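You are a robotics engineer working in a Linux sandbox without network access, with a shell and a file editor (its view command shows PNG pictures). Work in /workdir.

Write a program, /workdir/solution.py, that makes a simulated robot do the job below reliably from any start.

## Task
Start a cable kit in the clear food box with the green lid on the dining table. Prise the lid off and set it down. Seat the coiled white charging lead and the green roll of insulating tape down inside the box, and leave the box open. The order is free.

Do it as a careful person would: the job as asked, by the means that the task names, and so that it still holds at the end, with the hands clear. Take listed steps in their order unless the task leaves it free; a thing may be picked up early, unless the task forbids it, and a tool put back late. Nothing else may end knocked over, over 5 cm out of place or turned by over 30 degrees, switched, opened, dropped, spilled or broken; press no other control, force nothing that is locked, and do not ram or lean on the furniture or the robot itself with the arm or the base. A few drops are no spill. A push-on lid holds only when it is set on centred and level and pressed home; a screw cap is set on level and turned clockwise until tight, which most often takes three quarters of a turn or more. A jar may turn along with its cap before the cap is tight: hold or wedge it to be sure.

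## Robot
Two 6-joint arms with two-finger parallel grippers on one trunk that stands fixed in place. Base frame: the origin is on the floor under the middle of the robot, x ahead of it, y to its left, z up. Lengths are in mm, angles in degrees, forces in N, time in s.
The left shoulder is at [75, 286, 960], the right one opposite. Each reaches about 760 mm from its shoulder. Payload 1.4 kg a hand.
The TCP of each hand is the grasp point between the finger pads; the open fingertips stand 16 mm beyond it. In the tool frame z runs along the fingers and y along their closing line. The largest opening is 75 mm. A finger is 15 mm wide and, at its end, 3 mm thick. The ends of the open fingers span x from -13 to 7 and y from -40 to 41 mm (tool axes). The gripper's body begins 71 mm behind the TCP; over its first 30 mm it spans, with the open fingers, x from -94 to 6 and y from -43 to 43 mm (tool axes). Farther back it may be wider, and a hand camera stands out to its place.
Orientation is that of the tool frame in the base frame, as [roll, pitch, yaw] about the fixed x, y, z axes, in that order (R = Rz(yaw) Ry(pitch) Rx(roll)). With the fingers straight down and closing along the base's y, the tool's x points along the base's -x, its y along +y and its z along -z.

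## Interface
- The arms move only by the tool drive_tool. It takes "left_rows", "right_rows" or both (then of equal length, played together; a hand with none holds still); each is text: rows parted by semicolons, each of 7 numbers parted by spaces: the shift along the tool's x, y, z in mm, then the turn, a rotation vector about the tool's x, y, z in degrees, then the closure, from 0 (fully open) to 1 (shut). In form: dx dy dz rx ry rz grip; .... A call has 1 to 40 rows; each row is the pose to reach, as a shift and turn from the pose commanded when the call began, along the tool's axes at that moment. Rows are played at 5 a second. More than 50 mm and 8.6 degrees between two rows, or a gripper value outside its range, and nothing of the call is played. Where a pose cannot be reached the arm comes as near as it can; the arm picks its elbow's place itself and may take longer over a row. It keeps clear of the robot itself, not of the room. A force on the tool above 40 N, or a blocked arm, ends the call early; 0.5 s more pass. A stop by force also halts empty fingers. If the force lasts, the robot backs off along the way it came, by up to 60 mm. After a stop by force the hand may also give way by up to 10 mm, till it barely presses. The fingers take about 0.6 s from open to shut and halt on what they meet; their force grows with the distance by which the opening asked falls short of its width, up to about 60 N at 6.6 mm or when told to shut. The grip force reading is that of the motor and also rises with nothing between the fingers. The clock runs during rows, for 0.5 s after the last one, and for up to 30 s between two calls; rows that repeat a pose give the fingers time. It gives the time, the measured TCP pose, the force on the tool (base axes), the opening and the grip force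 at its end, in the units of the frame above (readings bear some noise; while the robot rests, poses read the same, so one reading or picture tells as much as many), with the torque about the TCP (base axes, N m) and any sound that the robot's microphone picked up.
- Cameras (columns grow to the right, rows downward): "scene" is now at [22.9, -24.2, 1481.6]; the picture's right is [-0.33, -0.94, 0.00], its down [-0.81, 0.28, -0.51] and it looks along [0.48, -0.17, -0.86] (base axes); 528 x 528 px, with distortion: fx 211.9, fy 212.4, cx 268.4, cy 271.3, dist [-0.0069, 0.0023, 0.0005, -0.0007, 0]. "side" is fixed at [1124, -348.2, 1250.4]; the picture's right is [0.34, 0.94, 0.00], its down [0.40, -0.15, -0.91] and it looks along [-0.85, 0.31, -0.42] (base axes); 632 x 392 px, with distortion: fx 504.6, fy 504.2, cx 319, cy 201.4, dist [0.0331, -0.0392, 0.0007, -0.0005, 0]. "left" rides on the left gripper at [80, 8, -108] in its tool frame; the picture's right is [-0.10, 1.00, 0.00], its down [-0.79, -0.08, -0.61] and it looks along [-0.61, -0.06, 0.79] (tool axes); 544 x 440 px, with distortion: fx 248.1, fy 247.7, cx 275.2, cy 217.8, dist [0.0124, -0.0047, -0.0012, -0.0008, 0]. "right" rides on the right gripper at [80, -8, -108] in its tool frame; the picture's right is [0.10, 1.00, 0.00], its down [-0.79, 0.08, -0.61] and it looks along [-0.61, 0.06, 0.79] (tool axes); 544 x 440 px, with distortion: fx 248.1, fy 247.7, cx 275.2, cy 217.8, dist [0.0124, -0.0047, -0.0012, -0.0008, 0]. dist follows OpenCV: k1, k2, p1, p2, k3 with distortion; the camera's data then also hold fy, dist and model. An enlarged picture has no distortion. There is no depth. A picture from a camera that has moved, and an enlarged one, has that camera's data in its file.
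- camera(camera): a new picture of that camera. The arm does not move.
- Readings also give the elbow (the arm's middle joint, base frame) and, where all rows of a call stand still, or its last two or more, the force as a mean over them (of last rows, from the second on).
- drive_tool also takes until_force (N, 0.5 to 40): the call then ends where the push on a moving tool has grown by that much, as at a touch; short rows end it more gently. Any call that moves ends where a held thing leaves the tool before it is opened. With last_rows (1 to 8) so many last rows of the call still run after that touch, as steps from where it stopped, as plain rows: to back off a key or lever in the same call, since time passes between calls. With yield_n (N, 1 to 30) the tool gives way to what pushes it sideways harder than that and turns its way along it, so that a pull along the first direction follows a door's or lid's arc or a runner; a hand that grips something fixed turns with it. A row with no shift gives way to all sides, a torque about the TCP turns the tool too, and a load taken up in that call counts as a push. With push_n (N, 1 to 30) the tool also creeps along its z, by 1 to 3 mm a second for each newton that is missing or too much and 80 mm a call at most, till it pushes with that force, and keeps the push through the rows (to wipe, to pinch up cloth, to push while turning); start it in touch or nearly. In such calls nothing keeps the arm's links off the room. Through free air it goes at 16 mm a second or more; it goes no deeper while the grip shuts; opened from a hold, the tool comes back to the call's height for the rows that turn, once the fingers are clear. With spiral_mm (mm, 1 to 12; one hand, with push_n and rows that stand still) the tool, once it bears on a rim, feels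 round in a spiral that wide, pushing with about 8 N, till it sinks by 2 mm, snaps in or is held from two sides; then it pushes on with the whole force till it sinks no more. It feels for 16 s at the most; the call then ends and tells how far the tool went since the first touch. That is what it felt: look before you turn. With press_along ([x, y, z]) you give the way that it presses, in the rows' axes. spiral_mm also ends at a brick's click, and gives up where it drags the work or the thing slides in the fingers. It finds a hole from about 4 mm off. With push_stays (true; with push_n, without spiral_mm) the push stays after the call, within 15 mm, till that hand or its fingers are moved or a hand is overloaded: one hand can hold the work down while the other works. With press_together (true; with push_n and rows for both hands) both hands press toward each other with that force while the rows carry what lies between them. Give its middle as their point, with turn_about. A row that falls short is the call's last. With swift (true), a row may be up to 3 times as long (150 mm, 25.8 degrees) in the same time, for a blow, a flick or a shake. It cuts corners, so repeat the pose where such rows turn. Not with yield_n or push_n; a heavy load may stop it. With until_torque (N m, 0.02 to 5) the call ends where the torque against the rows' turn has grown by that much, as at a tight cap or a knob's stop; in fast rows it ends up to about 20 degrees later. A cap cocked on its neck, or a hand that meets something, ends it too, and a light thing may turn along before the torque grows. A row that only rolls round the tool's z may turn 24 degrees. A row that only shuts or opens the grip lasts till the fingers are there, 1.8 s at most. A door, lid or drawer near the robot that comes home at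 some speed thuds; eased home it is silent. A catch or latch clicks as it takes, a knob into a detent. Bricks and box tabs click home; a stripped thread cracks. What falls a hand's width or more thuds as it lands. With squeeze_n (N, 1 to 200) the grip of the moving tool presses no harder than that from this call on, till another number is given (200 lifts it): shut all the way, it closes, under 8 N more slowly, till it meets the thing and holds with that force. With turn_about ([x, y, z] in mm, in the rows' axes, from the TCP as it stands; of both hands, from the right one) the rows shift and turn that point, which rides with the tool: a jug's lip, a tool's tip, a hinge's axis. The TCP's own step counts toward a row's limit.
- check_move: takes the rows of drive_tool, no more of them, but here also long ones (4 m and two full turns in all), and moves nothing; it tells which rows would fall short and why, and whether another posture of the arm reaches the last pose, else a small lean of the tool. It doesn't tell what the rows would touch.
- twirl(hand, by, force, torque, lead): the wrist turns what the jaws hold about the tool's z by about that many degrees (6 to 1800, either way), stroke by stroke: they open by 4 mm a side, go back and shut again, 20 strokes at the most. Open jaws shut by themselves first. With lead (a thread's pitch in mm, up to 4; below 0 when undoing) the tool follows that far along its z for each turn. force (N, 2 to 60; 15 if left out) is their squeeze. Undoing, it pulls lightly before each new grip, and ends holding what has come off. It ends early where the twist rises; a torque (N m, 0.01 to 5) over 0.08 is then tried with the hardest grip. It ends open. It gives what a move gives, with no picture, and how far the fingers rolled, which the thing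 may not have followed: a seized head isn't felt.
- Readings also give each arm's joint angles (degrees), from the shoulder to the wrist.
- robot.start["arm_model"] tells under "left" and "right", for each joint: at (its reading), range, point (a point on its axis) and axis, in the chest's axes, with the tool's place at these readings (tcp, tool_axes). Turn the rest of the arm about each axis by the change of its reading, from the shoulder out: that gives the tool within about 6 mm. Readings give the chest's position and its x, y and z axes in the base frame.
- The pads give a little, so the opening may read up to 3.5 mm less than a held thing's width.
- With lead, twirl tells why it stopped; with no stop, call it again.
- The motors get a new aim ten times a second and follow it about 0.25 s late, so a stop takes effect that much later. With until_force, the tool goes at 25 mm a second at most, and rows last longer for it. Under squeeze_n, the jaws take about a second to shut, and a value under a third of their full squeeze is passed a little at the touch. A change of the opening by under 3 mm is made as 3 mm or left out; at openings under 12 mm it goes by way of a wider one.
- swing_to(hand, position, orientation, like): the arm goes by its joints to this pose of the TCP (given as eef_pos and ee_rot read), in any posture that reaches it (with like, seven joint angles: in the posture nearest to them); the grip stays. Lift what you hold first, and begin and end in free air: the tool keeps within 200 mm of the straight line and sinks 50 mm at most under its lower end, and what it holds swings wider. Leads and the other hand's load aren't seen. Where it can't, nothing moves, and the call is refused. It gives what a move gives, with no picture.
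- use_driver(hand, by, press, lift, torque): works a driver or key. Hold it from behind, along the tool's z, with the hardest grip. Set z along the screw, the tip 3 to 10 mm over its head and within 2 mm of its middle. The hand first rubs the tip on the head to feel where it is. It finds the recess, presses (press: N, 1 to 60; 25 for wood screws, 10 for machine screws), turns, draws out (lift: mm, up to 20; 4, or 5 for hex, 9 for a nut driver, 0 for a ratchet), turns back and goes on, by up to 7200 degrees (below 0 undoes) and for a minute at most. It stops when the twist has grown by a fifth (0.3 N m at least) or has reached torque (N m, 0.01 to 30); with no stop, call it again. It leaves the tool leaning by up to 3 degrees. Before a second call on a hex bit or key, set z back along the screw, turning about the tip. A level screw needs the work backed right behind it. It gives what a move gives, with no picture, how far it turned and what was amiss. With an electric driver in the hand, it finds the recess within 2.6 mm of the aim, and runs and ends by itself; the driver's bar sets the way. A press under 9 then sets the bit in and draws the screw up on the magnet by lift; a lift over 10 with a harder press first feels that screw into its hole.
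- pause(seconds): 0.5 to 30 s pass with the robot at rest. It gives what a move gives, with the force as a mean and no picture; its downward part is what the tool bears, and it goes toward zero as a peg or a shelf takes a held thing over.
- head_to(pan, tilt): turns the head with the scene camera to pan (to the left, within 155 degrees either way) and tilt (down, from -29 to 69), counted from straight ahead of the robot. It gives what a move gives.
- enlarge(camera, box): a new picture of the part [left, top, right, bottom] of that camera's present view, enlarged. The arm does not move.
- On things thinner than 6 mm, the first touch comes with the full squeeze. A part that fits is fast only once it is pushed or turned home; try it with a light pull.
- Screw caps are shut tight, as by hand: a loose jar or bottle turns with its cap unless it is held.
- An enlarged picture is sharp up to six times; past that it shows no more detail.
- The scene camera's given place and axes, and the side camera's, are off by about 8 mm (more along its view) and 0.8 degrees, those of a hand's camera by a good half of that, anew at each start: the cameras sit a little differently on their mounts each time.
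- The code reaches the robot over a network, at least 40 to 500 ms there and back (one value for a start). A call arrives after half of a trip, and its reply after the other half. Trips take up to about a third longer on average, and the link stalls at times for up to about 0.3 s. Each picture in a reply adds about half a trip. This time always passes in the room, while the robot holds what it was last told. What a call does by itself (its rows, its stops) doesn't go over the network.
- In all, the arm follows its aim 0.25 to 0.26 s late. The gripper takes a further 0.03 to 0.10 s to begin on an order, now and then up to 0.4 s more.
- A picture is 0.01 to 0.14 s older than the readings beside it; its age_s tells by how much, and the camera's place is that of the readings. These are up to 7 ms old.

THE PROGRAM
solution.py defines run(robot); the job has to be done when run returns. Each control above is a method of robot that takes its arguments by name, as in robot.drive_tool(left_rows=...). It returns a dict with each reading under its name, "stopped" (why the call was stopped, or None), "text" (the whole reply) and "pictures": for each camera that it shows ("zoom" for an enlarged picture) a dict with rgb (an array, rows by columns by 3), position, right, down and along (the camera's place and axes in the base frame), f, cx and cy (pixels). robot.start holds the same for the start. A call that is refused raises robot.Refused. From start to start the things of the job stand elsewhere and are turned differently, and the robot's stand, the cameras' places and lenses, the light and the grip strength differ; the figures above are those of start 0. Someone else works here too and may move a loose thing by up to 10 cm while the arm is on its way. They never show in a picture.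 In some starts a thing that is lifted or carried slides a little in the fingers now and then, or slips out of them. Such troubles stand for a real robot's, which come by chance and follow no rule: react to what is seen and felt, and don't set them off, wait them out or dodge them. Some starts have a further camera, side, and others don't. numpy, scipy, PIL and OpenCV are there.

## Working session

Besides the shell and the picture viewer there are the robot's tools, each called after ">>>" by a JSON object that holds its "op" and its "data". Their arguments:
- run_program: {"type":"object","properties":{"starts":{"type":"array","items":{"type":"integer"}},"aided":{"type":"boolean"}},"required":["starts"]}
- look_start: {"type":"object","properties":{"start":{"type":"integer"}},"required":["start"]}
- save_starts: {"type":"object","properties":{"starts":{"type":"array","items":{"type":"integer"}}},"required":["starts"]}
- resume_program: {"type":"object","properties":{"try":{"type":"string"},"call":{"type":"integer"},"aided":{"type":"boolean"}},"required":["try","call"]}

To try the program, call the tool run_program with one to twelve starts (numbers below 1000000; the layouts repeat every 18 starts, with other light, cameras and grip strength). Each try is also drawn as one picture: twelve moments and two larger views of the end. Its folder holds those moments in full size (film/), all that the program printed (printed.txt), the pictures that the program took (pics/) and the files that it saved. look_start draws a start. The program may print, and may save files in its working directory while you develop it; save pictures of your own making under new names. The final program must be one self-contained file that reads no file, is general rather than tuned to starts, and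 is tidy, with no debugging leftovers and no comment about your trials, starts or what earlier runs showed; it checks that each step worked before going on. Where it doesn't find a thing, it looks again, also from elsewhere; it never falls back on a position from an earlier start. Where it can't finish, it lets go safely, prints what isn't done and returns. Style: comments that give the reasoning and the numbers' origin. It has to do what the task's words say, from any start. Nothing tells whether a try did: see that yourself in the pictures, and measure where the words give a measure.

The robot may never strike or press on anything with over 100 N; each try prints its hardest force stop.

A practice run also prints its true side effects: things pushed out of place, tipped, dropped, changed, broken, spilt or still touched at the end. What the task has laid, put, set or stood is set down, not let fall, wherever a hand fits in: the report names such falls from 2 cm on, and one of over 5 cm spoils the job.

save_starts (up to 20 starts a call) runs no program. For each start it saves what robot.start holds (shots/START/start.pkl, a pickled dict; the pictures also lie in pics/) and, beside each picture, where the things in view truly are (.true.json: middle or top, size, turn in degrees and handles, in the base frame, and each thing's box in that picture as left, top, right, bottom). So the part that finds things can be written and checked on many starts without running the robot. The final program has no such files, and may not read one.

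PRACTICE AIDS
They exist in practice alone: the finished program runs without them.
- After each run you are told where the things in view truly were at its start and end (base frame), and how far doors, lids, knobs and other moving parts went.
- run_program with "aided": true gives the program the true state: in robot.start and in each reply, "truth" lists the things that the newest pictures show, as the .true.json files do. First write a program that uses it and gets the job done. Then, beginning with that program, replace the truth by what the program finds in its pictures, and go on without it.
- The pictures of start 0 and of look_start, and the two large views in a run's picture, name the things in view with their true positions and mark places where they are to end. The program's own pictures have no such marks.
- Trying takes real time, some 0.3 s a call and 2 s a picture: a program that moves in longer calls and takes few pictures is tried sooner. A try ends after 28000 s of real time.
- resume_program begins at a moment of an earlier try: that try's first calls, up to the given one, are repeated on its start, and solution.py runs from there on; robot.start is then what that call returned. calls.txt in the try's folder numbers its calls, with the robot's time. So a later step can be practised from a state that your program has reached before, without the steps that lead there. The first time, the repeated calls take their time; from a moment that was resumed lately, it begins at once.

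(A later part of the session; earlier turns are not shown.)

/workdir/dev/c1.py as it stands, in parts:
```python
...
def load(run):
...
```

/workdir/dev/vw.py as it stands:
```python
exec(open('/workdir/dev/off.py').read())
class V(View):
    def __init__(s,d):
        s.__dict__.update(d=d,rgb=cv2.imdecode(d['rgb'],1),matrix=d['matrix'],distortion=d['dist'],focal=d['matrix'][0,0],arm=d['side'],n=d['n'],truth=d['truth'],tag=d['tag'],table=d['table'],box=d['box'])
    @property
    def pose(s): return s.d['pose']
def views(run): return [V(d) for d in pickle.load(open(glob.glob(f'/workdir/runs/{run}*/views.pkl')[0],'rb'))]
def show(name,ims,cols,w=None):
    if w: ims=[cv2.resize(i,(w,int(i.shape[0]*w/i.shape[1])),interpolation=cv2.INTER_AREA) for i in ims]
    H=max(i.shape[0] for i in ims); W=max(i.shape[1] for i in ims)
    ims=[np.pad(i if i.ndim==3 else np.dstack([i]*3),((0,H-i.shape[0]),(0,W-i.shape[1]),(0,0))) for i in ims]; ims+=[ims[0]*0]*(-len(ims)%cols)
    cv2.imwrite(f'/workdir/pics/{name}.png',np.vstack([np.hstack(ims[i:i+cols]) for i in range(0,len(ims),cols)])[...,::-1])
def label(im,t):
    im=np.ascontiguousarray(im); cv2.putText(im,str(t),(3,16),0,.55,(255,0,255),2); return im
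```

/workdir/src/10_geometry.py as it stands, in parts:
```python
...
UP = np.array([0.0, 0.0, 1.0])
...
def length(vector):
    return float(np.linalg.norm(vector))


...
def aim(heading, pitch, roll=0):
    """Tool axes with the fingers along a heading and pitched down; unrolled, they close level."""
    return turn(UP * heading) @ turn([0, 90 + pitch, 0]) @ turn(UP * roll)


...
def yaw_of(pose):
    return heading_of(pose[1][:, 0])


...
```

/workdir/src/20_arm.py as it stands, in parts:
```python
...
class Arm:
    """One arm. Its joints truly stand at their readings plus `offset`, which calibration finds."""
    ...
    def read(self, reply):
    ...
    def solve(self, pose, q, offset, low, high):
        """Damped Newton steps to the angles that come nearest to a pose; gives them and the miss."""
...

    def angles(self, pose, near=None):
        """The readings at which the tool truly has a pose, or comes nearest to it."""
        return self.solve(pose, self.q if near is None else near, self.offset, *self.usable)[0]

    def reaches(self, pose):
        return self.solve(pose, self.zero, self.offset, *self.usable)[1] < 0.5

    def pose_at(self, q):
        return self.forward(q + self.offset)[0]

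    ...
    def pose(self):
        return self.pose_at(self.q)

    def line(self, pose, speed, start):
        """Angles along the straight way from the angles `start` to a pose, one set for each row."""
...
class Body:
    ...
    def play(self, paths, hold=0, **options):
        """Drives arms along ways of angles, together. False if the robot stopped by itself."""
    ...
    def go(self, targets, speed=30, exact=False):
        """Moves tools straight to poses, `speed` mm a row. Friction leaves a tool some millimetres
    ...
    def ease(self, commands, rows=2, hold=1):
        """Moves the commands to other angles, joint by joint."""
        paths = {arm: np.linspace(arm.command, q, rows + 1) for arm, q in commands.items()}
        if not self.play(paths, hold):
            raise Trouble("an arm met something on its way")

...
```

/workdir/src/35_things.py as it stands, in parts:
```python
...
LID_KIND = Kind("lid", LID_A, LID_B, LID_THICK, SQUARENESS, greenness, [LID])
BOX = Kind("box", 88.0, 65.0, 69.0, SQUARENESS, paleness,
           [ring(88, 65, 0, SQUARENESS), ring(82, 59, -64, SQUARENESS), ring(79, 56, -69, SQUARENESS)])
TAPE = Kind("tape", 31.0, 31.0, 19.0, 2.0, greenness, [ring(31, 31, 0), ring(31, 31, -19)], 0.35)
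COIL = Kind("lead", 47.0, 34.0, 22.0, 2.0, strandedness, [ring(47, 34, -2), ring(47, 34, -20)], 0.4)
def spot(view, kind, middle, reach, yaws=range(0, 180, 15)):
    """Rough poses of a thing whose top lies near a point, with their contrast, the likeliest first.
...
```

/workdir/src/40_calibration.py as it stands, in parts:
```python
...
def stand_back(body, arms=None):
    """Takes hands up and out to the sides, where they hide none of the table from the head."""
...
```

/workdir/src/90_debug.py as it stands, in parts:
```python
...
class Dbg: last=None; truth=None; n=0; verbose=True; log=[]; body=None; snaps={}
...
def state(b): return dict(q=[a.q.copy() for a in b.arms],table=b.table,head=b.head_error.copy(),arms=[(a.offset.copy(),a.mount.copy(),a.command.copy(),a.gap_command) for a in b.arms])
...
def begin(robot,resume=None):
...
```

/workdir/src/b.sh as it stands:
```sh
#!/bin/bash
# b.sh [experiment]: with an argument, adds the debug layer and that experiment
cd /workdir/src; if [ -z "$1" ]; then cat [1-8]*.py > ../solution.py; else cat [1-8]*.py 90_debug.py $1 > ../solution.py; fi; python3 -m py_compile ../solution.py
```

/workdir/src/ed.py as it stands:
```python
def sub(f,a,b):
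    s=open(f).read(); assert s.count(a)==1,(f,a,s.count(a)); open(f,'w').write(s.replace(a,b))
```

```bash
cd /workdir; cat > dev/l1.py <<'E'
exec(open('/workdir/dev/r11.py').read().split("if __name__")[0])
rows=[]
for d in sorted(glob.glob('/workdir/runs/05[0-6]_*')):
    try: st,snaps=pickle.load(open(d+'/state.pkl','rb')); log=pickle.load(open(d+'/views.pkl','rb'))
    except Exception as e: continue
    arms={s:Arm(st,s) for s in('left','right')}
    print(d[-12:],'start q',st['left_joint angles'],st['right_joint angles'])
    for v in log:
        if not v['side'] or v['box'] is not None: continue
        a=arms[v['side']]; o,m,c,g=snaps[v['n']]['arms'][v['side']=='right']
        q=a.solve(v['hand'],c,o,a.low-9,a.high+9)[0]
        rows.append((d[-12:],v['n'],v['side'],v['tag'],q,c-q,o))
pickle.dump(rows,open('/workdir/dev/leads.pkl','wb'))
L=np.array([r[5] for r in rows]); print(len(L),'median',np.median(L,0),'p5',np.percentile(L,5,0),'p95',np.percentile(L,95,0))
for r in rows:
    if abs(r[5][3:]).max()>1.8: print(*r[:4],r[4].round(),r[5],'off',r[6][3:])
print('high q4 without stall')
for r in rows:
    if abs(r[4][3])>78 and abs(r[5][3])<1: print(*r[:4],r[4].round(),r[5][3:],'off',r[6][3:])
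E
python3 dev/l1.py | cut -c1-200 | head -150
```

```text
s/050_start0 start q [43.2, 16.0, 0.0, 76.9, 86.9, 89.9, 43.0] [26.5, 8.6, 0.0, 85.3, 85.1, 90.0, 26.4]
s/051_start0 start q [43.2, 16.0, 0.0, 76.9, 86.9, 89.9, 43.0] [26.5, 8.6, 0.0, 85.3, 85.1, 90.0, 26.4]
s/052_start0 start q [43.2, 16.0, 0.0, 76.9, 86.9, 89.9, 43.0] [26.5, 8.6, 0.0, 85.3, 85.1, 90.0, 26.4]
s/052_start5 start q [28.8, 12.4, 0.0, 81.4, 86.0, 89.5, 28.6] [41.1, 11.2, 0.0, 82.9, 85.3, 89.5, 41.0]
s/053_start0 start q [43.2, 16.0, 0.0, 76.9, 86.9, 89.9, 43.0] [26.5, 8.6, 0.0, 85.3, 85.1, 90.0, 26.4]
s/054_start0 start q [43.2, 16.0, 0.0, 76.9, 86.9, 89.9, 43.0] [26.5, 8.6, 0.0, 85.3, 85.1, 90.0, 26.4]
/054_start21 start q [44.6, 18.6, 0.0, 73.3, 87.4, 89.5, 44.3] [23.9, 3.9, 0.0, 91.4, 84.4, 89.7, 23.9]
/054_start23 start q [26.6, 8.4, 0.0, 86.3, 85.2, 89.5, 26.4] [41.8, 12.9, 0.0, 80.8, 85.8, 90.1, 41.7]
s/054_start5 start q [28.8, 12.4, 0.0, 81.4, 86.0, 89.5, 28.6] [41.1, 11.2, 0.0, 82.9, 85.3, 89.5, 41.0]
s/056_start0 start q [43.2, 16.0, 0.0, 76.9, 86.9, 89.9, 43.0] [26.5, 8.6, 0.0, 85.3, 85.1, 90.0, 26.4]
/056_start15 start q [42.1, 13.4, 0.0, 80.1, 86.3, 89.5, 41.9] [39.1, 6.9, 0.0, 88.1, 84.9, 89.6, 38.9]
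/056_start17 start q [29.2, 13.0, 0.0, 80.6, 86.1, 89.5, 29.1] [40.0, 9.0, 0.0, 85.7, 85.2, 89.6, 39.8]
s/056_start5 start q [28.8, 12.4, 0.0, 81.4, 86.0, 89.5, 28.6] [41.1, 11.2, 0.0, 82.9, 85.3, 89.5, 41.0]
398 median [ 0.   0.3 -0.1 -0.1  0.   0. ] p5 [-0.3 -1.6 -1.9 -1.5 -0.6 -0.5] p95 [0.3 1.2 2.5 1.9 0.6 0.5]
s/052_start0 62 left lid_from_hand [  6.  59.  81. -20.  10.  55.] [ 0.3  0.6  1.  -1.9 -0.7  1.3] off [-0.   1.1  4.7]
s/052_start0 182 left held_item [ 42.  71.  19.  72. 103.  34.] [ 0.2 -2.9  5.7 -3.   0.6  0.5] off [-0.   1.1  4.7]
s/052_start0 230 left close_in [18. 72. 25. 55. 97. 10.] [-0.2 -2.4  3.4 -2.2  0.  -0.1] off [-0.   1.1  4.7]
s/052_start0 234 left close_in [17. 89.  3. 62. 97. 10.] [-0.1  1.2 -0.9  1.9 -0.2  0. ] off [-0.   1.1  4.7]
s/052_start0 238 left close_in [18. 87.  7. 61. 97. 10.] [ 0.   8.8 -4.9 10.8 -0.4 -0.1] off [-0.   1.1  4.7]
s/052_start5 83 left lid_from_hand [ 0. 67. 65. 31.  9. 14.] [ 0.2 -0.7  1.1 -2.1 -0.6  1.2] off [ 1.5 -4.5  1.2]
s/052_start5 156 left search [ 17.  48.  34.  83.  87. -35.] [ 0.1  2.1 -3.4  2.   0.3  0.3] off [ 1.5 -4.5  1.2]
s/052_start5 159 right search [ 24.  56.  18.  81.  82. -27.] [0.2 0.2 1.1 4.1 0.4 0.3] off [3.8 1.6 1. ]
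s/052_start5 211 right search [ 26.  46.  36.  81.  83. -26.] [-0.1  2.8 -4.2  2.9  0.1  0.2] off [3.8 1.6 1. ]
s/052_start5 266 right search [ 22.  51.  31.  72.  82. -29.] [ 0.   3.1 -3.5  3.  -0.   0.1] off [3.8 1.6 1. ]
s/052_start5 272 right search [ 26.  47.  33.  82.  83. -26.] [ 0.1  1.5 -1.7  2.2  0.2  0.3] off [3.8 1.6 1. ]
s/052_start5 402 left search [ 17.  55.  25.  78.  87. -35.] [-0.1 -2.4  4.7 -2.7  0.2  0.1] off [ 1.5 -4.5  1.2]
s/052_start5 405 right search [ 21.  53.  28.  73.  82. -30.] [ 0.1  2.5 -3.3  2.3  0.3  0.2] off [3.8 1.6 1. ]
s/053_start0 186 left held_item [ 42.  70.  19.  73. 103.  34.] [ 0.2 -2.1  5.6 -3.1  0.5  0.4] off [-0.   1.1  4.7]
s/054_start0 25 left look [ 44.  66.  24.  78. 118.  81.] [ 0.1 -1.8  4.2 -2.4  0.4  0.1] off [0.1 1.2 4.8]
s/054_start0 37 left look [ 33.  76.   1.  85.  73. -45.] [ 0.1 -2.5  4.5 -2.   0.2 -0.3] off [0.1 1.2 4.8]
s/054_start0 51 right look [ 36.  73.   4.  88. 119.  72.] [ 0.1 -2.2  4.4 -3.   0.4  0.1] off [-0.3  0.2  6.8]
/054_start21 51 right look [ 36.  64.  21.  82. 119.  81.] [ 0.1 -0.1  1.7  2.6  0.1  0.1] off [ 2.   0.7 -2.1]
/054_start21 69 right look [ 18.  63.  27.  81.  52. -87.] [-0.3  0.3 -1.   3.7 -0.5 -0.8] off [ 2.   0.7 -2.1]
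/054_start23 45 left look [ -2.  74.  30.  83.  20. -13.] [-0.2 -0.3  1.2  2.4 -0.6  0.8] off [ 1.1 -4.3  0.4]
/054_start23 51 right look [ 44.  75.   2.  88. 118.  86.] [ 0.2 -3.4  8.7 -3.3  0.3  0.3] off [3.4 1.6 1. ]
/054_start23 59 right look [36. 73.  5. 79. 85. -9.] [-0.2 -2.6  3.2 -3.5 -0.4 -0.2] off [3.4 1.6 1. ]
/054_start23 61 right look [ 33.  75.   3.  76.  72. -25.] [-0.3 -2.9  2.4 -3.9 -0.6 -0.4] off [3.4 1.6 1. ]
/054_start23 63 right look [ 33.  74.   5.  83.  72. -40.] [ 0.1 -2.6  2.6 -4.3  0.1 -0.6] off [3.4 1.6 1. ]
s/054_start5 25 left look [ 38.  71.   7.  87. 124.  79.] [ 0.2 -1.1  3.9 -1.9  0.6  0.6] off [ 1.4 -4.5  1.3]
s/054_start5 45 left look [ -2.  74.  31.  83.  20. -13.] [-0.3 -0.6  0.5  2.  -0.5 -0. ] off [ 1.4 -4.5  1.3]
s/056_start0 72 left lid_from_hand [ 11.  71.  76. -36.  12.  64.] [ 0.2  1.3 -0.4 -2.5  0.3  1.9] off [-0.6  0.6  5.1]
/056_start15 67 right lid_from_hand [-4. 82. 25. 62.  8. 12.] [ 0.2 -1.   2.7 -2.  -0.6  0.6] off [-1.1 -2.  -1.1]
/056_start15 74 right lid_from_hand [-0. 76. 57.  6.  8. 43.] [ 0.2 -0.9 -1.4  2.8  0.3 -1.9] off [-1.1 -2.  -1.1]
/056_start17 88 left held_lid [-4. 80. 42. -7. 26. 60.] [-0.   2.2  0.3  2.9  3.1 -0.5] off [ 1.7 -0.7  1.5]
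s/056_start5 126 right close_in [ 18.  65.  35.  79.  51. -99.] [ 0.2  0.1  0.8  8.7 -0.3 -0.1] off [3.2 1.1 1.3]
s/056_start5 140 right close_in [ 18.  64.  37.  79.  51. -99.] [ 0.1  0.2 -0.7  7.7 -0.  -0.1] off [3.2 1.1 1.3]
s/056_start5 182 right close_in [ 18.  64.  38.  79.  51. -99.] [-0.   0.4 -0.6  8.2 -0.1  0.1] off [3.2 1.1 1.3]
s/056_start5 196 right close_in [ 18.  64.  36.  79.  51. -99.] [ 0.2  0.5  0.1  8.5 -0.4 -0.4] off [3.2 1.1 1.3]
s/056_start5 210 right close_in [  18.   65.   35.   79.   51. -100.] [-0.  -0.2  0.3  8.8 -0.4  0.1] off [3.2 1.1 1.3]
s/056_start5 224 right close_in [  18.   66.   34.   79.   51. -100.] [ 0.2 -0.4  0.8  8.8 -0.2 -0.2] off [3.2 1.1 1.3]
s/056_start5 238 right close_in [  18.   65.   35.   79.   51. -100.] [ 0.2 -0.  -0.7  8.7 -0.5 -0.1] off [3.2 1.1 1.3]
high q4 without stall
s/052_start0 210 left close_in [17. 79.  4. 83. 89. -4.] [-0.7  0.2  0.2] off [-0.   1.1  4.7]
s/052_start0 216 left close_in [17. 87.  5. 87. 90. -3.] [ 0.8 -0.4 -0.2] off [-0.   1.1  4.7]
s/052_start5 79 left lid_from_hand [ -3.  76.  38.  80.  10. -18.] [-0.3 -0.7  1. ] off [ 1.5 -4.5  1.2]
s/052_start5 202 left search [ 17.  56.  21.  84.  87. -35.] [0.9 0.6 0.4] off [ 1.5 -4.5  1.2]
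s/052_start5 208 left search [ 20.  38.  49.  80.  87. -33.] [0.3 0.4 0.6] off [ 1.5 -4.5  1.2]
s/052_start5 269 left search [ 19.  39.  49.  79.  87. -33.] [0.7 0.6 0.7] off [ 1.5 -4.5  1.2]
s/052_start5 325 left search [ 17.  57.  20.  84.  87. -35.] [0.6 0.4 0.4] off [ 1.5 -4.5  1.2]
s/052_start5 331 left search [ 20.  39.  48.  80.  87. -33.] [-0.2  0.3  0.3] off [ 1.5 -4.5  1.2]
s/052_start5 408 left search [ 20.  47.  35.  86.  88. -32.] [-0.8  0.2 -0. ] off [ 1.5 -4.5  1.2]
s/054_start0 27 left look [ 41.  72.   9.  84. 107.  48.] [-0.6 -0.7 -0.6] off [0.1 1.2 4.8]
s/054_start0 67 right look [ 22.  65.  19.  86.  65. -73.] [-0.9  0.5  0.3] off [-0.3  0.2  6.8]
/054_start21 41 left look [ 32.  71.  12.  80.  68. -55.] [-0.2  0.4  0.1] off [ 2.7 -0.3 -0.3]
/054_start21 71 right look [ -5.  73.  33.  85.  15. -12.] [-0.2 -0.4  0.3] off [ 2.   0.7 -2.1]
/054_start23 25 left look [ 38.  70.   9.  84. 123.  79.] [ 0.8  0.4 -0. ] off [ 1.1 -4.3  0.4]
/054_start23 43 left look [ 20.  64.  25.  85.  57. -90.] [-0.2 -0.3  0.1] off [ 1.1 -4.3  0.4]
/054_start23 53 right look [ 41.  73.   7.  83. 106.  52.] [-0.4 -0.1 -0.2] off [3.4 1.6 1. ]
/054_start23 55 right look [ 42.  70.   7.  84. 107.  28.] [ 0.9 -0.1 -0.2] off [3.4 1.6 1. ]
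s/054_start5 41 left look [ 24.  60.  28.  80.  70. -67.] [0.1 0.4 0.5] off [ 1.4 -4.5  1.3]
s/054_start5 43 left look [ 20.  64.  25.  85.  57. -90.] [-0.1 -0.4 -0.1] off [ 1.4 -4.5  1.3]
s/054_start5 55 right look [ 42.  70.   5.  85. 107.  27.] [-0.  -0.5 -0.2] off [3.9 1.6 0.9]
/056_start15 19 right calibrate [ 11.  54.  35.  82.  55. -74.] [-0.1  0.6 -0.2] off [0. 0. 0.]
s/056_start5 213 right close_in [ 18.  62.  49.  78.  51. -99.] [-0.6 -0.2  0.3] off [3.2 1.1 1.3]
```

```bash
cd /workdir/src; python3 - <<'E'
exec(open('ed.py').read())
sub('20_arm.py','''    def angles(self, pose, near=None):
        """The readings at which the tool truly has a pose, or comes nearest to it."""
        return self.solve(pose, self.q if near is None else near, self.offset, *self.usable)[0]

    def reaches(self, pose):
        return self.solve(pose, self.zero, self.offset, *self.usable)[1] < 0.5
''','''    def nearest(self, pose, near):
        """The usable readings at which the tool truly comes nearest to a pose, and the miss."""
        low, high = self.usable
        q, miss = self.solve(pose, near, self.offset, low, high)
        # With the wrist also bent aside and rolled, the fourth joint stalls before its end.
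        most = high[3] - abs(q[4] - 90) * np.sin(np.radians(q[5])) ** 2 / 5
        if q[3] > most:
            return self.solve(pose, q, self.offset, low, np.r_[high[:3], most, high[4:]])
        return q, miss

    def angles(self, pose, near=None):
        return self.nearest(pose, self.q if near is None else near)[0]

    def reaches(self, pose):
        return self.nearest(pose, self.zero)[1] < 0.5
''')
E
cat > x25.py <<'E'
def run(robot):
    body=begin(robot,('056_start15',34)); Dbg.verbose=None; log=[]
    def rec(tag,arm,pose): log.append((tag,arm.side,pose,arm.pose,arm.command.copy(),arm.q.copy(),arm.pose_at(arm.command)))
    def creep(arm,pose,how,tag):
        goal=arm.angles(pose)
        if how=='cart':
            lead=arm.pose_at(arm.command)[0]-arm.pose[0]; lead*=min(1,8/length(lead))
            body.play({arm:arm.line((pose[0]+lead,pose[1]),8,arm.command)},hold=1)
        elif how=='none':
            body.play({arm:arm.line(pose,8,arm.command)},hold=1)
        else:
            lead=np.clip(arm.command-arm.q,-1,1)
            path=np.array(arm.line(pose,8,arm.q))+lead; path[0]=arm.command
            body.play({arm:path},hold=1)
        rec((how,tag,0),arm,pose)
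        for i in range(3):
            miss=length(pose[0]-arm.pose[0])
            if how=='cart':
                c=arm.pose_at(arm.command); body.ease({arm:arm.angles((c[0]+(pose[0]-arm.pose[0])*min(.7,8/miss),c[1]),arm.command)})
            else: body.ease({arm:arm.command+(goal-arm.q)*min(.7,8/miss)})
            rec((how,tag,i+1),arm,pose)
    try:
      for arm,P,h,p in ((body.left,[636,116,0],-15,58),(body.left,[520,220,0],-15,68),(body.right,[660,-256,0],-30,52),(body.right,[480,-200,0],60,60)):
        for how in ('cart','none','joint'):
            P=np.array(P,float); P[2]=800
            body.go({arm:(P+[-60,40*arm.sign,150],aim(h,p-8))},40)
            body.go({arm:(P+UP*110,aim(h,p))},40)
            for up in (70,30,24,0): creep(arm,(P+UP*up,aim(h,p)),how,up)
        stand_back(body,[arm])
    finally: pickle.dump(log,open('log.pkl','wb'))
E
./b.sh x25.py
```

```text
(no output)
```

>>> {"op": "resume_program", "data": {"try": "056_start15", "call": 34, "aided": true}}

```text
start 15: the program ran to its end; ended at 353 s after 224 calls; force stops 0; side effects: none; picture: runs/059_start15/film.png
truly, at the start (base frame, mm): food box middle [580.0, -50.0, 795.0], turned 0.0 degrees; coiled charging lead middle [670.0, -256.0, 771.0], turned -110.0 degrees; insulating tape middle [631.0, 92.0, 769.0], turned 151.0 degrees; lid middle [580.0, -50.0, 828.0], turned 0.0 degrees
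truly, at the end (base frame, mm): food box middle [580.0, -50.0, 795.0], turned 0.0 degrees; coiled charging lead middle [670.0, -256.0, 771.0], turned -110.0 degrees; food box top [580.0, -50.0, 764.0], turned 0.0 degrees; insulating tape middle [631.0, 92.0, 769.0], turned 151.0 degrees
truly, parts that move: salt mill top turns from 0 (shut) to 360 (open) degrees: 0 at the start, 0 to 0 on the way, 0 at the end; wallet flap turns from 0 (shut) to 175 (open) degrees: -0 at the start, -0 to -0 on the way, -0 at the end; pepper mill top turns from 0 (shut) to 360 (open) degrees: 0 at the start, 0 to 0 on the way, 0 at the end
box [580, -50, 795] y0 t0 | coil [670, -256, 771] y-110 t0 | tape [631, 92, 769] y151 t0
```

```bash
cd /workdir; python3 - <<'E'
import pickle,numpy as np
np.set_printoptions(precision=1,suppress=True,linewidth=190,floatmode='fixed',sign=' ')
log=pickle.load(open('runs/059_start15/log.pkl','rb'))
for i in range(0,len(log),4):
    t=log[i]; print(f'{t[0][0]:5} {t[0][1]:2}',t[1][0],*[str((l[3][0]-l[2][0]).round().astype(int)).ljust(13) for l in log[i:i+4]],'| lead',(t[4]-t[5])[:4],(log[i+3][4]-log[i+3][5])[:4],t[5][1:4].round().astype(int))
for how in('cart','none','joint'):
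    print(how,[np.mean([np.linalg.norm(l[3][0]-l[2][0]) for l in log if l[0][0]==how and l[0][2]==k]).round(1) for k in range(4)])
E
```

```text
cart  70 l [ 1 -1  2]    [ -2   1 -11] [ 0  0 -5]    [ 2 -1  7]    | lead [ 0.1  0.4  0.4 -0.5] [ 0.1 -0.1  0.3 -0.2] [ 67  28  51]
cart  30 l [ 1  0  1]    [-2  0 -5]    [ 2 -1  7]    [-1  1 -7]    | lead [ 0.1 -0.4  1.0 -0.5] [ 0.0 -0.7  0.6 -0.3] [ 67  38  42]
cart  24 l [-1  1  2]    [ 3 -1  8]    [-1  0 -4]    [-1  0 -4]    | lead [ 0.0  0.1 -0.7  0.2] [ 0.0 -0.5  0.1 -0.1] [ 66  39  41]
cart   0 l [ 1 -1 10]    [ 3 -1  7]    [-1  1 -5]    [-1  1 -6]    | lead [-0.0  0.7 -0.2 -0.2] [ 0.0  0.0 -0.5  0.5] [ 67  42  37]
none  70 l [ 1  1  6]    [ 0 -1  1]    [ 0  0 -2]    [ 0  0  1]    | lead [ 0.2  1.0 -0.7  0.4] [ 0.0  0.9 -0.8  0.5] [ 66  29  51]
none  30 l [ -3   1 -10] [-1  1 -3]    [ 1 -1  3]    [ 1  0  3]    | lead [-0.0 -0.9 -0.1 -0.3] [-0.0 -0.5  0.3 -0.3] [ 67  39  42]
none  24 l [ 1  0  5]    [ 0  0  0]    [ 0  0  0]    [-1  0 -4]    | lead [ 0.0  0.0  0.9 -0.8] [-0.0  0.2 -0.3  0.0] [ 66  39  41]
none   0 l [ 4 -1 13]    [ 1  0  0]    [-1  0 -5]    [-2  1 -3]    | lead [-0.0  0.5  1.5 -1.1] [ 0.0 -0.0  0.4 -0.5] [ 67  42  37]
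joint 70 l [ 1  0 -2]    [ 0  0  0]    [ -3   1 -10] [ 2 -1  9]    | lead [ 0.1  0.3  0.1  0.2] [ 0.0  0.6 -0.0  0.2] [ 67  29  50]
joint 30 l [-1  1 -5]    [-2  1 -4]    [ 0  0  0]    [ 0  0 -5]    | lead [ 0.0  0.4 -0.4  0.4] [ 0.1 -0.4 -0.2  0.3] [ 67  39  41]
joint 24 l [ 0  0  2]    [ 0  0  2]    [-1  0 -3]    [-1  1 -5]    | lead [ 0.1 -0.6  0.7 -0.4] [ 0.1 -1.1  0.1  0.1] [ 67  39  41]
joint  0 l [ 2 -1 12]    [ 2  0  3]    [ 0 -1  2]    [-1  0  2]    | lead [ 0.1 -0.3  1.2 -1.1] [ 0.1  0.9 -1.1  0.7] [ 67  42  37]
cart  70 l [ 2  0  7]    [ 0  0  1]    [ 1  0  1]    [ 0  0  0]    | lead [ 0.2  0.8 -0.0  0.1] [ 0.1  0.6 -0.0  0.1] [ 34  83  38]
cart  30 l [ 1  0  1]    [ 0  0  0]    [ 0  0  0]    [ 0  0 -1]    | lead [ 0.2  0.7  0.2 -0.0] [ 0.1  0.5  0.2  0.1] [ 38  89  30]
cart  24 l [ 1  0  1]    [ 0  0  0]    [-2  0 -2]    [-1  0 -2]    | lead [ 0.0  0.6  0.2  0.2] [ 0.0  0.6 -0.5  0.6] [ 38  89  28]
cart   0 l [ 2  0  3]    [-1  0  0]    [-1  0 -1]    [-1  0 -1]    | lead [ 0.1  0.7 -0.0  0.3] [ 0.0  0.5 -0.5  0.5] [ 40  91  24]
none  70 l [ 1 -1  7]    [ 0  0 -1]    [-1  0 -2]    [-1  0 -2]    | lead [ 0.1  0.8  0.2 -0.2] [ 0.1  0.5 -0.6  0.5] [ 34  83  38]
none  30 l [ 2 -1  7]    [ 2  0  2]    [-2  0 -4]    [-1  0 -3]    | lead [-0.0  0.7  0.5 -0.6] [ 0.0 -0.1  0.3 -0.2] [ 37  87  31]
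none  24 l [ 1  0  2]    [ 0  0  0]    [-2  0  0]    [-1  0  1]    | lead [ 0.1  0.2  0.1  0.0] [ 0.1  0.4 -0.3 -0.1] [ 38  88  30]
none   0 l [ 3  0  5]    [ 2 -1  4]    [-1  0 -1]    [-1  0 -1]    | lead [ 0.1  0.5  0.2  0.0] [ 0.0  0.6 -0.0  0.0] [ 40  90  25]
joint 70 l [ 0  0  2]    [ 2  0  2]    [ 0  0 -1]    [ 0  0 -4]    | lead [ 0.0  0.7  0.1 -0.1] [ 0.1  0.1  0.2  0.0] [ 36  82  39]
joint 30 l [ 2 -1  5]    [ 0  0  1]    [-2  0 -1]    [-1  0 -2]    | lead [ 0.0  0.4  0.8 -0.4] [-0.0  0.4 -0.1 -0.0] [ 38  87  31]
joint 24 l [ 1  0  2]    [ 2  0  1]    [ 1  0  0]    [ 0  0 -1]    | lead [ 0.0  0.5  0.2 -0.3] [-0.0  0.5  0.0  0.3] [ 39  88  30]
joint  0 l [-2  0  1]    [ 0  0  0]    [ 0  0  0]    [ 0  0  0]    | lead [-0.1  0.7  0.1 -0.3] [ 0.1  0.6  0.0 -0.0] [ 41  90  26]
cart  70 r [-2  0 -7]    [-2  0 -3]    [ 1  0  6]    [ 1  0  2]    | lead [ 0.3 -0.2  0.3 -0.1] [ 0.3  0.5  0.0  0.1] [ 63  39  47]
cart  30 r [-1  1  1]    [-1  1  1]    [ 0  0 -1]    [ 2  0 -1]    | lead [ 0.2  1.0 -0.8  0.4] [ 0.1  0.6 -0.2  0.4] [ 63  47  39]
cart  24 r [-1  0 -4]    [-2  0 -3]    [-1  0 -1]    [ 2 -1  5]    | lead [ 0.1  0.2 -0.2  0.2] [ 0.2  1.2 -1.5  1.1] [ 64  47  37]
cart   0 r [ 2  0  7]    [ 1  1  0]    [ 1  0 -1]    [ 0  0 -2]    | lead [ 0.2  1.3 -0.2  0.0] [ 0.1  0.5  0.3  0.0] [ 65  49  34]
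none  70 r [-1 -2  5]    [-1 -1  1]    [ 1 -1  0]    [ 2  1  0]    | lead [ 0.2  1.3 -1.5  0.7] [ 0.2  0.7 -0.8  0.7] [ 62  38  48]
none  30 r [-1 -1 -1]    [ 0 -1 -1]    [ 1  1  0]    [ 0  0 -2]    | lead [ 0.1 -0.0 -0.1 -0.1] [ 0.1 -0.2 -0.3  0.4] [ 64  45  40]
none  24 r [ 1  0  5]    [ 1  0  1]    [-2  0 -5]    [ 0  0  1]    | lead [ 0.0  0.2  0.6 -0.4] [ 0.0  0.5 -0.7  0.3] [ 64  45  39]
none   0 r [ 2  1  8]    [ 2  0  2]    [-1 -1 -2]    [-1  0 -2]    | lead [-0.0  0.3  1.1 -0.9] [-0.0  0.3  0.1  0.0] [ 65  47  36]
joint 70 r [-1  0  1]    [ 0  0  0]    [ 0  1 -4]    [ 0  0 -4]    | lead [ 0.2  0.8 -0.3  0.3] [ 0.2 -0.3  0.6 -0.2] [ 64  36  50]
joint 30 r [ 0  1  1]    [ 0  0  1]    [-2  0 -3]    [-2  0 -3]    | lead [ 0.1 -0.3  0.7 -0.3] [ 0.1 -0.2 -0.2 -0.2] [ 64  45  40]
joint 24 r [ 1  0  3]    [ 1  1  2]    [ 1  0  2]    [ 0 -1  1]    | lead [ 0.0 -0.0 -0.1 -0.3] [-0.0  0.6 -0.9  0.6] [ 64  45  39]
joint  0 r [ 2  0  7]    [ 0  0  0]    [ 1  0  0]    [ 1  0  0]    | lead [ 0.0  1.1 -0.7  0.4] [-0.0  0.4  0.0  0.3] [ 65  48  35]
cart  70 r [ 3  1  5]    [ 2  1  1]    [-1  0 -3]    [-2 -1 -3]    | lead [ 0.0  0.3  0.5 -0.1] [ 0.1 -0.0 -0.1  0.2] [ 27  96  37]
cart  30 r [ 3  1  6]    [-1  0  0]    [-1  0  0]    [-1  0 -2]    | lead [ 0.0  0.5  0.5 -0.2] [-0.1  0.4 -0.5  0.4] [  30  100   29]
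cart  24 r [-2 -1 -1]    [ 2  0  1]    [ 2  0  1]    [ 1  1  1]    | lead [-0.1  0.4 -0.7  0.2] [-0.1  0.1  0.1  0.2] [  31  102   27]
cart   0 r [ 1  1  3]    [ 0  0  1]    [ 0  0  1]    [ 0  0  0]    | lead [-0.2  0.6  0.0  0.3] [-0.1  0.6  0.2 -0.2] [  34  104   22]
none  70 r [ 3  1  7]    [ 1  0  0]    [-1 -1 -2]    [-1  0 -2]    | lead [ 0.1  0.4  0.8 -0.6] [ 0.1  0.3 -0.4  0.7] [ 27  96  37]
none  30 r [ 3  0  5]    [ 0  0  0]    [-2  0  0]    [ 0  0  0]    | lead [ 0.1  0.3  0.7 -0.4] [ 0.0  0.5 -0.2  0.4] [  31  100   29]
none  24 r [ 3  1  4]    [ 0 -1  1]    [ 0  0  0]    [ 0  1  0]    | lead [-0.0  0.4  0.3  0.1] [-0.0  0.7 -0.5  0.8] [  31  101   28]
none   0 r [ 2  1  6]    [ 1  0  2]    [ 0  1 -1]    [ 0  1 -1]    | lead [-0.0  0.7  0.0 -0.0] [-0.1  0.3  0.1  0.1] [  34  103   23]
joint 70 r [ 2  0  4]    [ 1  0  0]    [-1 -1 -2]    [ 0 -1 -2]    | lead [-0.2  0.6  0.3 -0.1] [-0.2  0.1  0.2  0.0] [ 27  95  38]
joint 30 r [ 1 -1  3]    [ 0  0  0]    [-2  0 -2]    [-1  0 -3]    | lead [-0.1  0.5  0.3 -0.3] [-0.2  0.3 -0.5  0.5] [  31  101   29]
joint 24 r [ 3  0  3]    [ 2  0  2]    [-1  0  0]    [-1  0  0]    | lead [-0.1  0.3  0.1  0.2] [ 0.1  0.4 -0.1  0.2] [  32  101   28]
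joint  0 r [ 1  1  2]    [ 0  1  0]    [-2  0 -3]    [-2  0 -3]    | lead [-0.0  0.4  0.5 -0.4] [-0.1  0.2 -0.5  0.6] [  34  102   24]
cart [np.float64(4.3), np.float64(3.3), np.float64(2.8), np.float64(3.1)]
none [np.float64(6.3), np.float64(1.7), np.float64(2.3), np.float64(2.1)]
joint [np.float64(3.7), np.float64(1.6), np.float64(2.5), np.float64(2.9)]
```

```bash
cd /workdir/src; cat > x25.py <<'E'
def run(robot):
    body=begin(robot,('056_start15',34)); Dbg.verbose=None; log=[]
    def rec(tag,arm,pose): log.append((tag,arm.side,pose,arm.pose,arm.command.copy(),arm.q.copy(),arm.pose_at(arm.command)))
    def play(arm,path,how):
        path=np.array(path); k=np.array(how[0],float); n=len(k)-1
        p=np.r_[[path[0]]*n,path,[path[-1]]*n] if n else path
        p=np.array([np.convolve(c,k/k.sum(),'valid') for c in p.T]).T
        body.play({arm:p},hold=how[1])
    def creep(arm,pose,how,tag):
        goal=arm.angles(pose); name=f"{''.join(map(str,how[0]))}h{how[1]}"
        lead=np.clip(arm.command-arm.q,-1,1)
        path=np.array(arm.line(pose,8,arm.q))+lead; path[0]=arm.command
        play(arm,path,how); rec((name,tag,0),arm,pose)
        body.play({arm:[arm.command]*2}); rec((name,tag,1),arm,pose)
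        for i in range(2):
            miss=length(pose[0]-arm.pose[0])
            play(arm,np.linspace(arm.command,arm.command+(goal-arm.q)*min(.7,8/miss),3),how)
            rec((name,tag,i+2),arm,pose)
    try:
      for arm,P,h,p in ((body.left,[636,116,0],-15,58),(body.right,[660,-256,0],-30,52)):
        for how in (([1],3),([1,1,1],1),([1,2,2,1],1),([1,2,3,2,1],1),([1,2,2,1],3)):
            P=np.array(P,float); P[2]=800
            body.go({arm:(P+[-60,40*arm.sign,150],aim(h,p-8))},40)
            body.go({arm:(P+UP*110,aim(h,p))},40)
            for up in (70,30,24,0): creep(arm,(P+UP*up,aim(h,p)),how,up)
        stand_back(body,[arm])
    finally: pickle.dump(log,open('log.pkl','wb'))
E
./b.sh x25.py
```

```text
(no output)
```

>>> {"op": "resume_program", "data": {"try": "056_start15", "call": 34, "aided": true}}

```text
start 15: the program ran to its end; ended at 356 s after 184 calls; force stops 0; side effects: none; picture: runs/060_start15/film.png
truly, at the start (base frame, mm): food box middle [580.0, -50.0, 795.0], turned 0.0 degrees; coiled charging lead middle [670.0, -256.0, 771.0], turned -110.0 degrees; insulating tape middle [631.0, 92.0, 769.0], turned 151.0 degrees; lid middle [580.0, -50.0, 828.0], turned 0.0 degrees
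truly, at the end (base frame, mm): food box middle [580.0, -50.0, 795.0], turned 0.0 degrees; coiled charging lead middle [670.0, -256.0, 771.0], turned -110.0 degrees; insulating tape middle [631.0, 92.0, 769.0], turned 151.0 degrees
truly, parts that move: salt mill top turns from 0 (shut) to 360 (open) degrees: 0 at the start, 0 to 0 on the way, 0 at the end; wallet flap turns from 0 (shut) to 175 (open) degrees: -0 at the start, -0 to -0 on the way, -0 at the end; pepper mill top turns from 0 (shut) to 360 (open) degrees: 0 at the start, 0 to 0 on the way, 0 at the end
box [580, -50, 795] y0 t0 | coil [670, -256, 771] y-110 t0 | tape [631, 92, 769] y151 t0
```

```bash
cd /workdir; cat > dev/l2.py <<'E'
import pickle,numpy as np,sys
np.set_printoptions(precision=1,suppress=True,linewidth=190,floatmode='fixed',sign=' ')
log=pickle.load(open(f'runs/{sys.argv[1]}/log.pkl','rb'))
for i in range(0,len(log),4):
    t=log[i]; print(f'{t[0][0]:8} {t[0][1]:2}',t[1][0],*[str((l[3][0]-l[2][0]).round().astype(int)).ljust(13) for l in log[i:i+4]],'| cart lead',*[str((l[6][0]-l[3][0]).round().astype(int)[[0,2]]).ljust(9) for l in log[i:i+4]])
for how in sorted({l[0][0] for l in log}):
    print(how,[float(np.mean([np.linalg.norm(l[3][0]-l[2][0]) for l in log if l[0][0]==how and l[0][2]==k]).round(1)) for k in range(4)])
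E
python3 dev/l2.py 060_start15
```

```text
1h3      70 l [ 1  1  6]    [ 1  1  5]    [ -3   1 -14] [ 2 -1  1]    | cart lead [-1 -8]   [-1 -8]   [ 2  7]   [-1  1]  
1h3      30 l [-2  0 -7]    [-2  0 -7]    [-1  0 -4]    [ 0  0 -1]    | cart lead [ 1  8]   [ 1  8]   [  2  10] [  2  10]
1h3      24 l [-1  0  0]    [-1  0  0]    [ 1  0  1]    [-1  0  0]    | cart lead [  2  10] [  2  10] [ 1  9]   [ 3  9]  
1h3       0 l [ 0 -1  4]    [ 0 -1  4]    [ 1 -1  4]    [ 1  0  4]    | cart lead [ 3  5]   [ 3  5]   [ 1  2]   [ 1 -1]  
111h1    70 l [-1  0 -1]    [-1  0 -1]    [ 2  1 -3]    [ -2   1 -10] | cart lead [ 1 -2]   [ 1 -2]   [-1  0]   [  1  10]
111h1    30 l [ 0  0  3]    [ 0  0  3]    [-1  0  1]    [ 0  0  1]    | cart lead [ 1  4]   [ 1  4]   [ 2  4]   [ 1  3]  
111h1    24 l [ 2 -1  5]    [ 2 -1  5]    [-2  1 -8]    [-2  0 -6]    | cart lead [-1 -2]   [-1 -2]   [ 2  7]   [  4  11]
111h1     0 l [ 7 -3 23]    [ 7 -3 23]    [ 2  0  6]    [ 0 -1  2]    | cart lead [ -3 -12] [ -3 -12] [-1 -2]   [ 0 -3]  
1221h1   70 l [ 2  0  3]    [ 2  0  3]    [-2  0 -5]    [ 0  1  1]    | cart lead [-2 -7]   [-2 -7]   [ 0 -2]   [ 0 -4]  
1221h1   30 l [-2  1 -8]    [-2  1 -8]    [ 2 -1  3]    [-1  0 -5]    | cart lead [ 2  4]   [ 2  4]   [-1 -2]   [ 1  4]  
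1221h1   24 l [ 1 -1  4]    [ 1 -1  4]    [-2  1 -8]    [-2  1 -4]    | cart lead [ 0  1]   [ 0  1]   [  2  10] [  3  12]
1221h1    0 l [ 4 -1 16]    [ 4 -1 16]    [ 0  0  0]    [ 2 -1  7]    | cart lead [-1 -4]   [-1 -4]   [ 2  4]   [-1 -3]  
12321h1  70 l [-1 -1  2]    [-1 -1  2]    [-1  0 -4]    [ 2 -1  5]    | cart lead [ 0 -6]   [ 0 -6]   [ 0 -1]   [-2 -7]  
12321h1  30 l [ -3   1 -13] [ -3   1 -13] [ 0  1  1]    [-1  0 -4]    | cart lead [ 2  9]   [ 2  9]   [ 0  3]   [ 1  7]  
12321h1  24 l [ 0  0  4]    [ 0  0  4]    [ 1 -1  2]    [-2  1 -6]    | cart lead [ 1  3]   [ 1  3]   [ 0  2]   [ 2  8]  
12321h1   0 l [ 4 -2 15]    [ 4 -2 15]    [ 1  0  3]    [ 1 -1  4]    | cart lead [-2 -7]   [-2 -7]   [-1 -2]   [-1 -5]  
1221h3   70 l [ 1  0  5]    [ 1  0  5]    [ -3   1 -11] [ 2  0  6]    | cart lead [-2 -5]   [-2 -5]   [ 1  7]   [-2 -2]  
1221h3   30 l [-1  0 -3]    [-1 -1 -3]    [-1  0 -1]    [ 1  0  2]    | cart lead [ 1  5]   [ 1  5]   [ 1  6]   [ 0  3]  
1221h3   24 l [ 2  0  5]    [ 2  0  4]    [-1  0 -5]    [ 2 -1  3]    | cart lead [-1  1]   [-1  1]   [ 1  8]   [-1  3]  
1221h3    0 l [ 1  0  8]    [ 1  0  8]    [-1  1  1]    [ 1 -1  3]    | cart lead [-2 -5]   [-2 -5]   [ 0 -3]   [-1 -6]  
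1h3      70 r [ 0  2  5]    [ 0  2  5]    [-1  2 -2]    [-1  1 -3]    | cart lead [ -1 -11] [ -1 -11] [ 0 -8]   [ 0 -5]  
1h3      30 r [ 3  1  5]    [ 3  1  5]    [-2  1 -6]    [ 0  0 -2]    | cart lead [ -3 -10] [ -3 -10] [-1 -3]   [-1 -2]  
1h3      24 r [ 1  0  3]    [ 1  0  3]    [ 0  1  0]    [ 0  0 -2]    | cart lead [-3 -6]   [-3 -6]   [-2 -5]   [-2 -3]  
1h3       0 r [-1 -1  7]    [-1 -1  6]    [-1  0  1]    [-1 -1 -2]    | cart lead [-1 -9]   [-1 -9]   [-1 -8]   [ 0 -6]  
111h1    70 r [-1  0 -2]    [-1  0 -2]    [-1  0 -1]    [-1  1 -4]    | cart lead [-1 -4]   [-1 -4]   [ 0 -3]   [ 0  0]  
111h1    30 r [ 1  1  3]    [ 1  1  3]    [-1  0 -3]    [-1  0 -3]    | cart lead [-1 -3]   [-1 -3]   [ 0  1]   [ 1  3]  
111h1    24 r [ 1  1  5]    [ 1  1  5]    [ 2  1  4]    [ 0  1  2]    | cart lead [ 1 -2]   [ 1 -2]   [-1 -5]   [ 0 -5]  
111h1     0 r [ 2  0  5]    [ 2  0  5]    [-1 -1 -2]    [-1  0 -2]    | cart lead [ -3 -10] [ -3 -10] [-1 -7]   [-1 -6]  
1221h1   70 r [-1  2  4]    [-1  2  3]    [-2  2 -4]    [ 0  1 -1]    | cart lead [-1 -9]   [-1 -9]   [ 0 -4]   [ 0 -5]  
1221h1   30 r [ 3  1  4]    [ 3  1  4]    [-1  1 -3]    [ 0 -1 -4]    | cart lead [-3 -9]   [-3 -9]   [-1 -4]   [-1 -1]  
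1221h1   24 r [-1 -1 -4]    [-1 -1 -4]    [-1 -1 -5]    [ 0  0  1]    | cart lead [ 0  3]   [ 0  3]   [ 1  6]   [ 0  4]  
1221h1    0 r [  2   0  12] [  2   0  11] [ 1  1  4]    [ 0  0  0]    | cart lead [-2 -7]   [-2 -7]   [-2 -7]   [-1 -6]  
12321h1  70 r [-3  0  0]    [-3  0  0]    [ 1  1 -1]    [ -2   1 -13] | cart lead [ 1 -6]   [ 1 -6]   [-1 -5]   [ 1  7]  
12321h1  30 r [ 2  1  4]    [ 1  1  4]    [ 0  1  0]    [ 0  1 -1]    | cart lead [ 0  3]   [ 0  4]   [ 0  4]   [ 0  5]  
12321h1  24 r [-1  0  3]    [-1  0  3]    [ 0  0  3]    [ 0  0  3]    | cart lead [ 2  3]   [ 2  3]   [ 2  0]   [ 2 -2]  
12321h1   0 r [ 3  0  3]    [ 3  0  3]    [ 0  0 -1]    [ 0  0  0]    | cart lead [-1 -5]   [-1 -5]   [ 0 -4]   [ 0 -3]  
1221h3   70 r [-3  0 -4]    [-3  0 -4]    [-1  0 -2]    [ 1  1 -1]    | cart lead [ 0  0]   [ 0  0]   [ 0  1]   [-1  1]  
1221h3   30 r [ 1  1  7]    [ 1  1  7]    [-2  1  0]    [ 0  0 -1]    | cart lead [-2 -6]   [-2 -6]   [ 0 -4]   [-1 -3]  
1221h3   24 r [ 1  1  4]    [ 1  1  4]    [-2  0 -2]    [-1  0  0]    | cart lead [-3 -7]   [-3 -7]   [-1 -4]   [ 0 -4]  
1221h3    0 r [ 2  0  3]    [ 2  0  3]    [ 0  0 -3]    [ 0  0 -3]    | cart lead [-3 -7]   [-3 -7]   [-2 -4]   [-2 -2]  
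111h1 [6.4, 6.4, 3.9, 4.0]
1221h1 [7.1, 7.1, 4.3, 3.2]
1221h3 [5.4, 5.4, 3.7, 2.7]
12321h1 [6.3, 6.2, 2.2, 4.7]
1h3 [4.9, 4.9, 4.4, 2.3]
```

```bash
cd /workdir; cat dev/r11.py | head -20; cat > dev/l3.py <<'E'
exec(open('/workdir/dev/r11.py').read().split("if __name__")[0])
K={k.name:k for k in (COIL,TAPE,BOX,LID_KIND)}
for run in ('056_start5','056_start0','056_start15'):
    fits=pickle.load(open(f'/workdir/runs/{run}/scenes.pkl','rb'))[1]
    vs={v.n:v for v in views(run)}
    for n,k,g,p,s in fits:
        v=vs[n]
        if v.tag=='close_in':
            sp=spot(v,K[k],p[0],20,[yaw_of(p)])
            print(run,n,k,'share %.2f'%s,[(round(float(c),3),(r[0]-p[0]).round()[:2]) for c,r in sp],'hand',v.d['hand'][0]-p[0])
E
python3 dev/l3.py
```

```text
exec(open('/workdir/dev/vw.py').read())
import time
NM={TAPE:'insulating tape',COIL:'coiled charging lead',BOX:'food box'}
def tp(v,k):
    t=v.truth[NM[k]]; return lying(*t['centre'][:2],760+k.height,t['yaw']+90*(k is COIL))
def draw(v,k,pose,im=None,col=(255,0,0)):
    im=v.rgb.copy() if im is None else im
    cv2.polylines(im,[(cv2.convexHull(v.pixels(placed(pose,k.shape)).astype(np.float32))*16).astype(np.int32)],True,col,1,cv2.LINE_AA,4); return im
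def crop(v,im,pose,r=90):
    u,w=np.clip(v.pixels(pose[0]-8*UP).astype(int),0,500); im=np.pad(im,((r,r+100),(r,r+100),(0,0))); return im[w:w+2*r,u:u+2*r]
if __name__=='__main__':
  ims=[]
  for s in range(18,30):
    vs=views(f'048_start{s}'); o=[]
    for k in (TAPE,COIL):
        t0=time.time(); f=spot(vs[0],k,np.array([560,0,760+k.height]),480); t=tp(vs[0],k)
        o.append(' '.join(f'{c:.3f}@{length(p[0]-t[0]):.0f}' for c,p in f[:3])+' %.1fs'%(time.time()-t0))
    print(s,' | '.join(o))
    o=[]
    for v,k in zip(vs[1:],[TAPE,COIL]*3):
056_start5 38 tape share 0.99 [(0.483, array([ 2., -2.]))] hand [-1.7  3.9 77. ]
056_start5 41 tape share 0.97 [(0.501, array([ 2., -2.]))] hand [-8.3  2.3 33.6]
056_start5 44 tape share 0.96 [(0.491, array([ 2., -2.]))] hand [-5.   1.6 27.7]
056_start5 126 lead share 0.78 [(0.157, array([-1.,  3.]))] hand [21.4 -4.6 67.2]
056_start5 129 lead share 0.76 [(0.068, array([-1.,  1.]))] hand [-28.3 -13.8  31.9]
056_start5 140 lead share 0.74 [(0.139, array([-1.,  1.]))] hand [12.9 -6.  63.4]
056_start5 143 lead share 0.81 [(0.091, array([-1.,  1.]))] hand [-17.6 -13.1  35.1]
056_start5 145 lead share 0.79 [(0.106, array([ 1., -1.]))] hand [ 1.8 -4.  26.7]
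056_start5 182 lead share 0.80 [(0.148, array([-1.,  1.]))] hand [12.3 -5.  66.3]
056_start5 185 lead share 0.82 [(0.095, array([-1.,  1.]))] hand [-18.9 -14.5  34.5]
056_start5 196 lead share 0.81 [(0.169, array([-1.,  1.]))] hand [21.5 -4.3 73.1]
056_start5 199 lead share 0.81 [(0.084, array([ 1., -1.]))] hand [-23.3 -14.4  32.4]
056_start5 210 lead share 0.75 [(0.157, array([ 1., -1.]))] hand [22.5 -3.4 63.9]
056_start5 213 lead share 0.81 [(0.079, array([-1., -1.]))] hand [-24.1 -16.2  36.5]
056_start5 224 lead share 0.76 [(0.16, array([1., 1.]))] hand [24.4 -2.9 64.4]
056_start5 227 lead share 0.76 [(0.09, array([-1., -1.]))] hand [-24.8 -12.9  41.1]
056_start5 238 lead share 0.77 [(0.153, array([-1.,  3.]))] hand [22.3 -4.7 62.5]
056_start5 241 lead share 0.78 [(0.104, array([-1.,  1.]))] hand [-18.3 -11.1  42.7]
056_start5 244 lead share 0.82 [(0.119, array([-1.,  3.]))] hand [ 2.2 -4.8 26. ]
056_start5 276 tape share 0.99 [(0.489, array([0., 0.]))] hand [ 1.5 25.6 76.2]
056_start5 279 tape share 0.98 [(0.471, array([ 2., -2.]))] hand [-0.5 22.3 37.2]
056_start5 282 tape share 0.95 [(0.469, array([ 2., -2.]))] hand [-2.4 23.  26.2]
056_start0 99 lead share 0.84 [(0.185, array([ 1., -1.]))] hand [ 6.6  8.8 71.9]
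056_start0 102 lead share 0.91 [(0.163, array([ 1., -1.]))] hand [-1.2  8.  35.4]
056_start0 104 lead share 0.92 [(0.162, array([ 1., -1.]))] hand [-2.5  3.4 29.6]
056_start0 149 tape share 0.99 [(0.475, array([0., 0.]))] hand [ -1.5 -26.6  78.1]
056_start0 152 tape share 0.99 [(0.489, array([2., 0.]))] hand [  0.1 -23.1  34.2]
056_start0 154 tape share 0.97 [(0.45, array([2., 0.]))] hand [ -0.4 -22.7  29.3]
056_start15 102 lead share 0.90 [(0.169, array([ 3., -1.]))] hand [-4.6  6.6 67.8]
056_start15 105 lead share 0.97 [(0.114, array([ 1., -1.]))] hand [-8.2  7.2 25.1]
056_start15 108 lead share 0.97 [(0.116, array([ 1., -1.]))] hand [-4.   1.  30.4]
056_start15 142 tape share 1.00 [(0.448, array([0., 0.]))] hand [ -9.4 -20.1  74. ]
056_start15 145 tape share 0.99 [(0.387, array([2., 0.]))] hand [-12.5 -19.3  31.1]
056_start15 148 tape share 0.98 [(0.359, array([2., 0.]))] hand [-14.6 -19.4  19.7]
056_start15 163 tape share 1.00 [(0.461, array([2., 0.]))] hand [-11.3 -19.2  79.4]
056_start15 165 tape share 1.00 [(0.393, array([0., 0.]))] hand [-11.3 -19.8  35.7]
056_start15 168 tape share 0.99 [(0.377, array([2., 0.]))] hand [-10.4 -20.5  28.2]
056_start15 202 tape share 1.00 [(0.453, array([0., 0.]))] hand [-10.7 -21.2  75.3]
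056_start15 205 tape share 1.00 [(0.388, array([2., 0.]))] hand [-13.3 -20.1  30.2]
056_start15 208 tape share 0.95 [(0.329, array([2., 0.]))] hand [-18.2 -18.3  13.8]
056_start15 222 tape share 1.00 [(0.457, array([0., 0.]))] hand [-10.8 -19.8  77.1]
056_start15 225 tape share 1.00 [(0.395, array([2., 0.]))] hand [-12.1 -19.7  33.9]
056_start15 228 tape share 0.98 [(0.371, array([2., 0.]))] hand [-11.9 -21.3  26.3]
```

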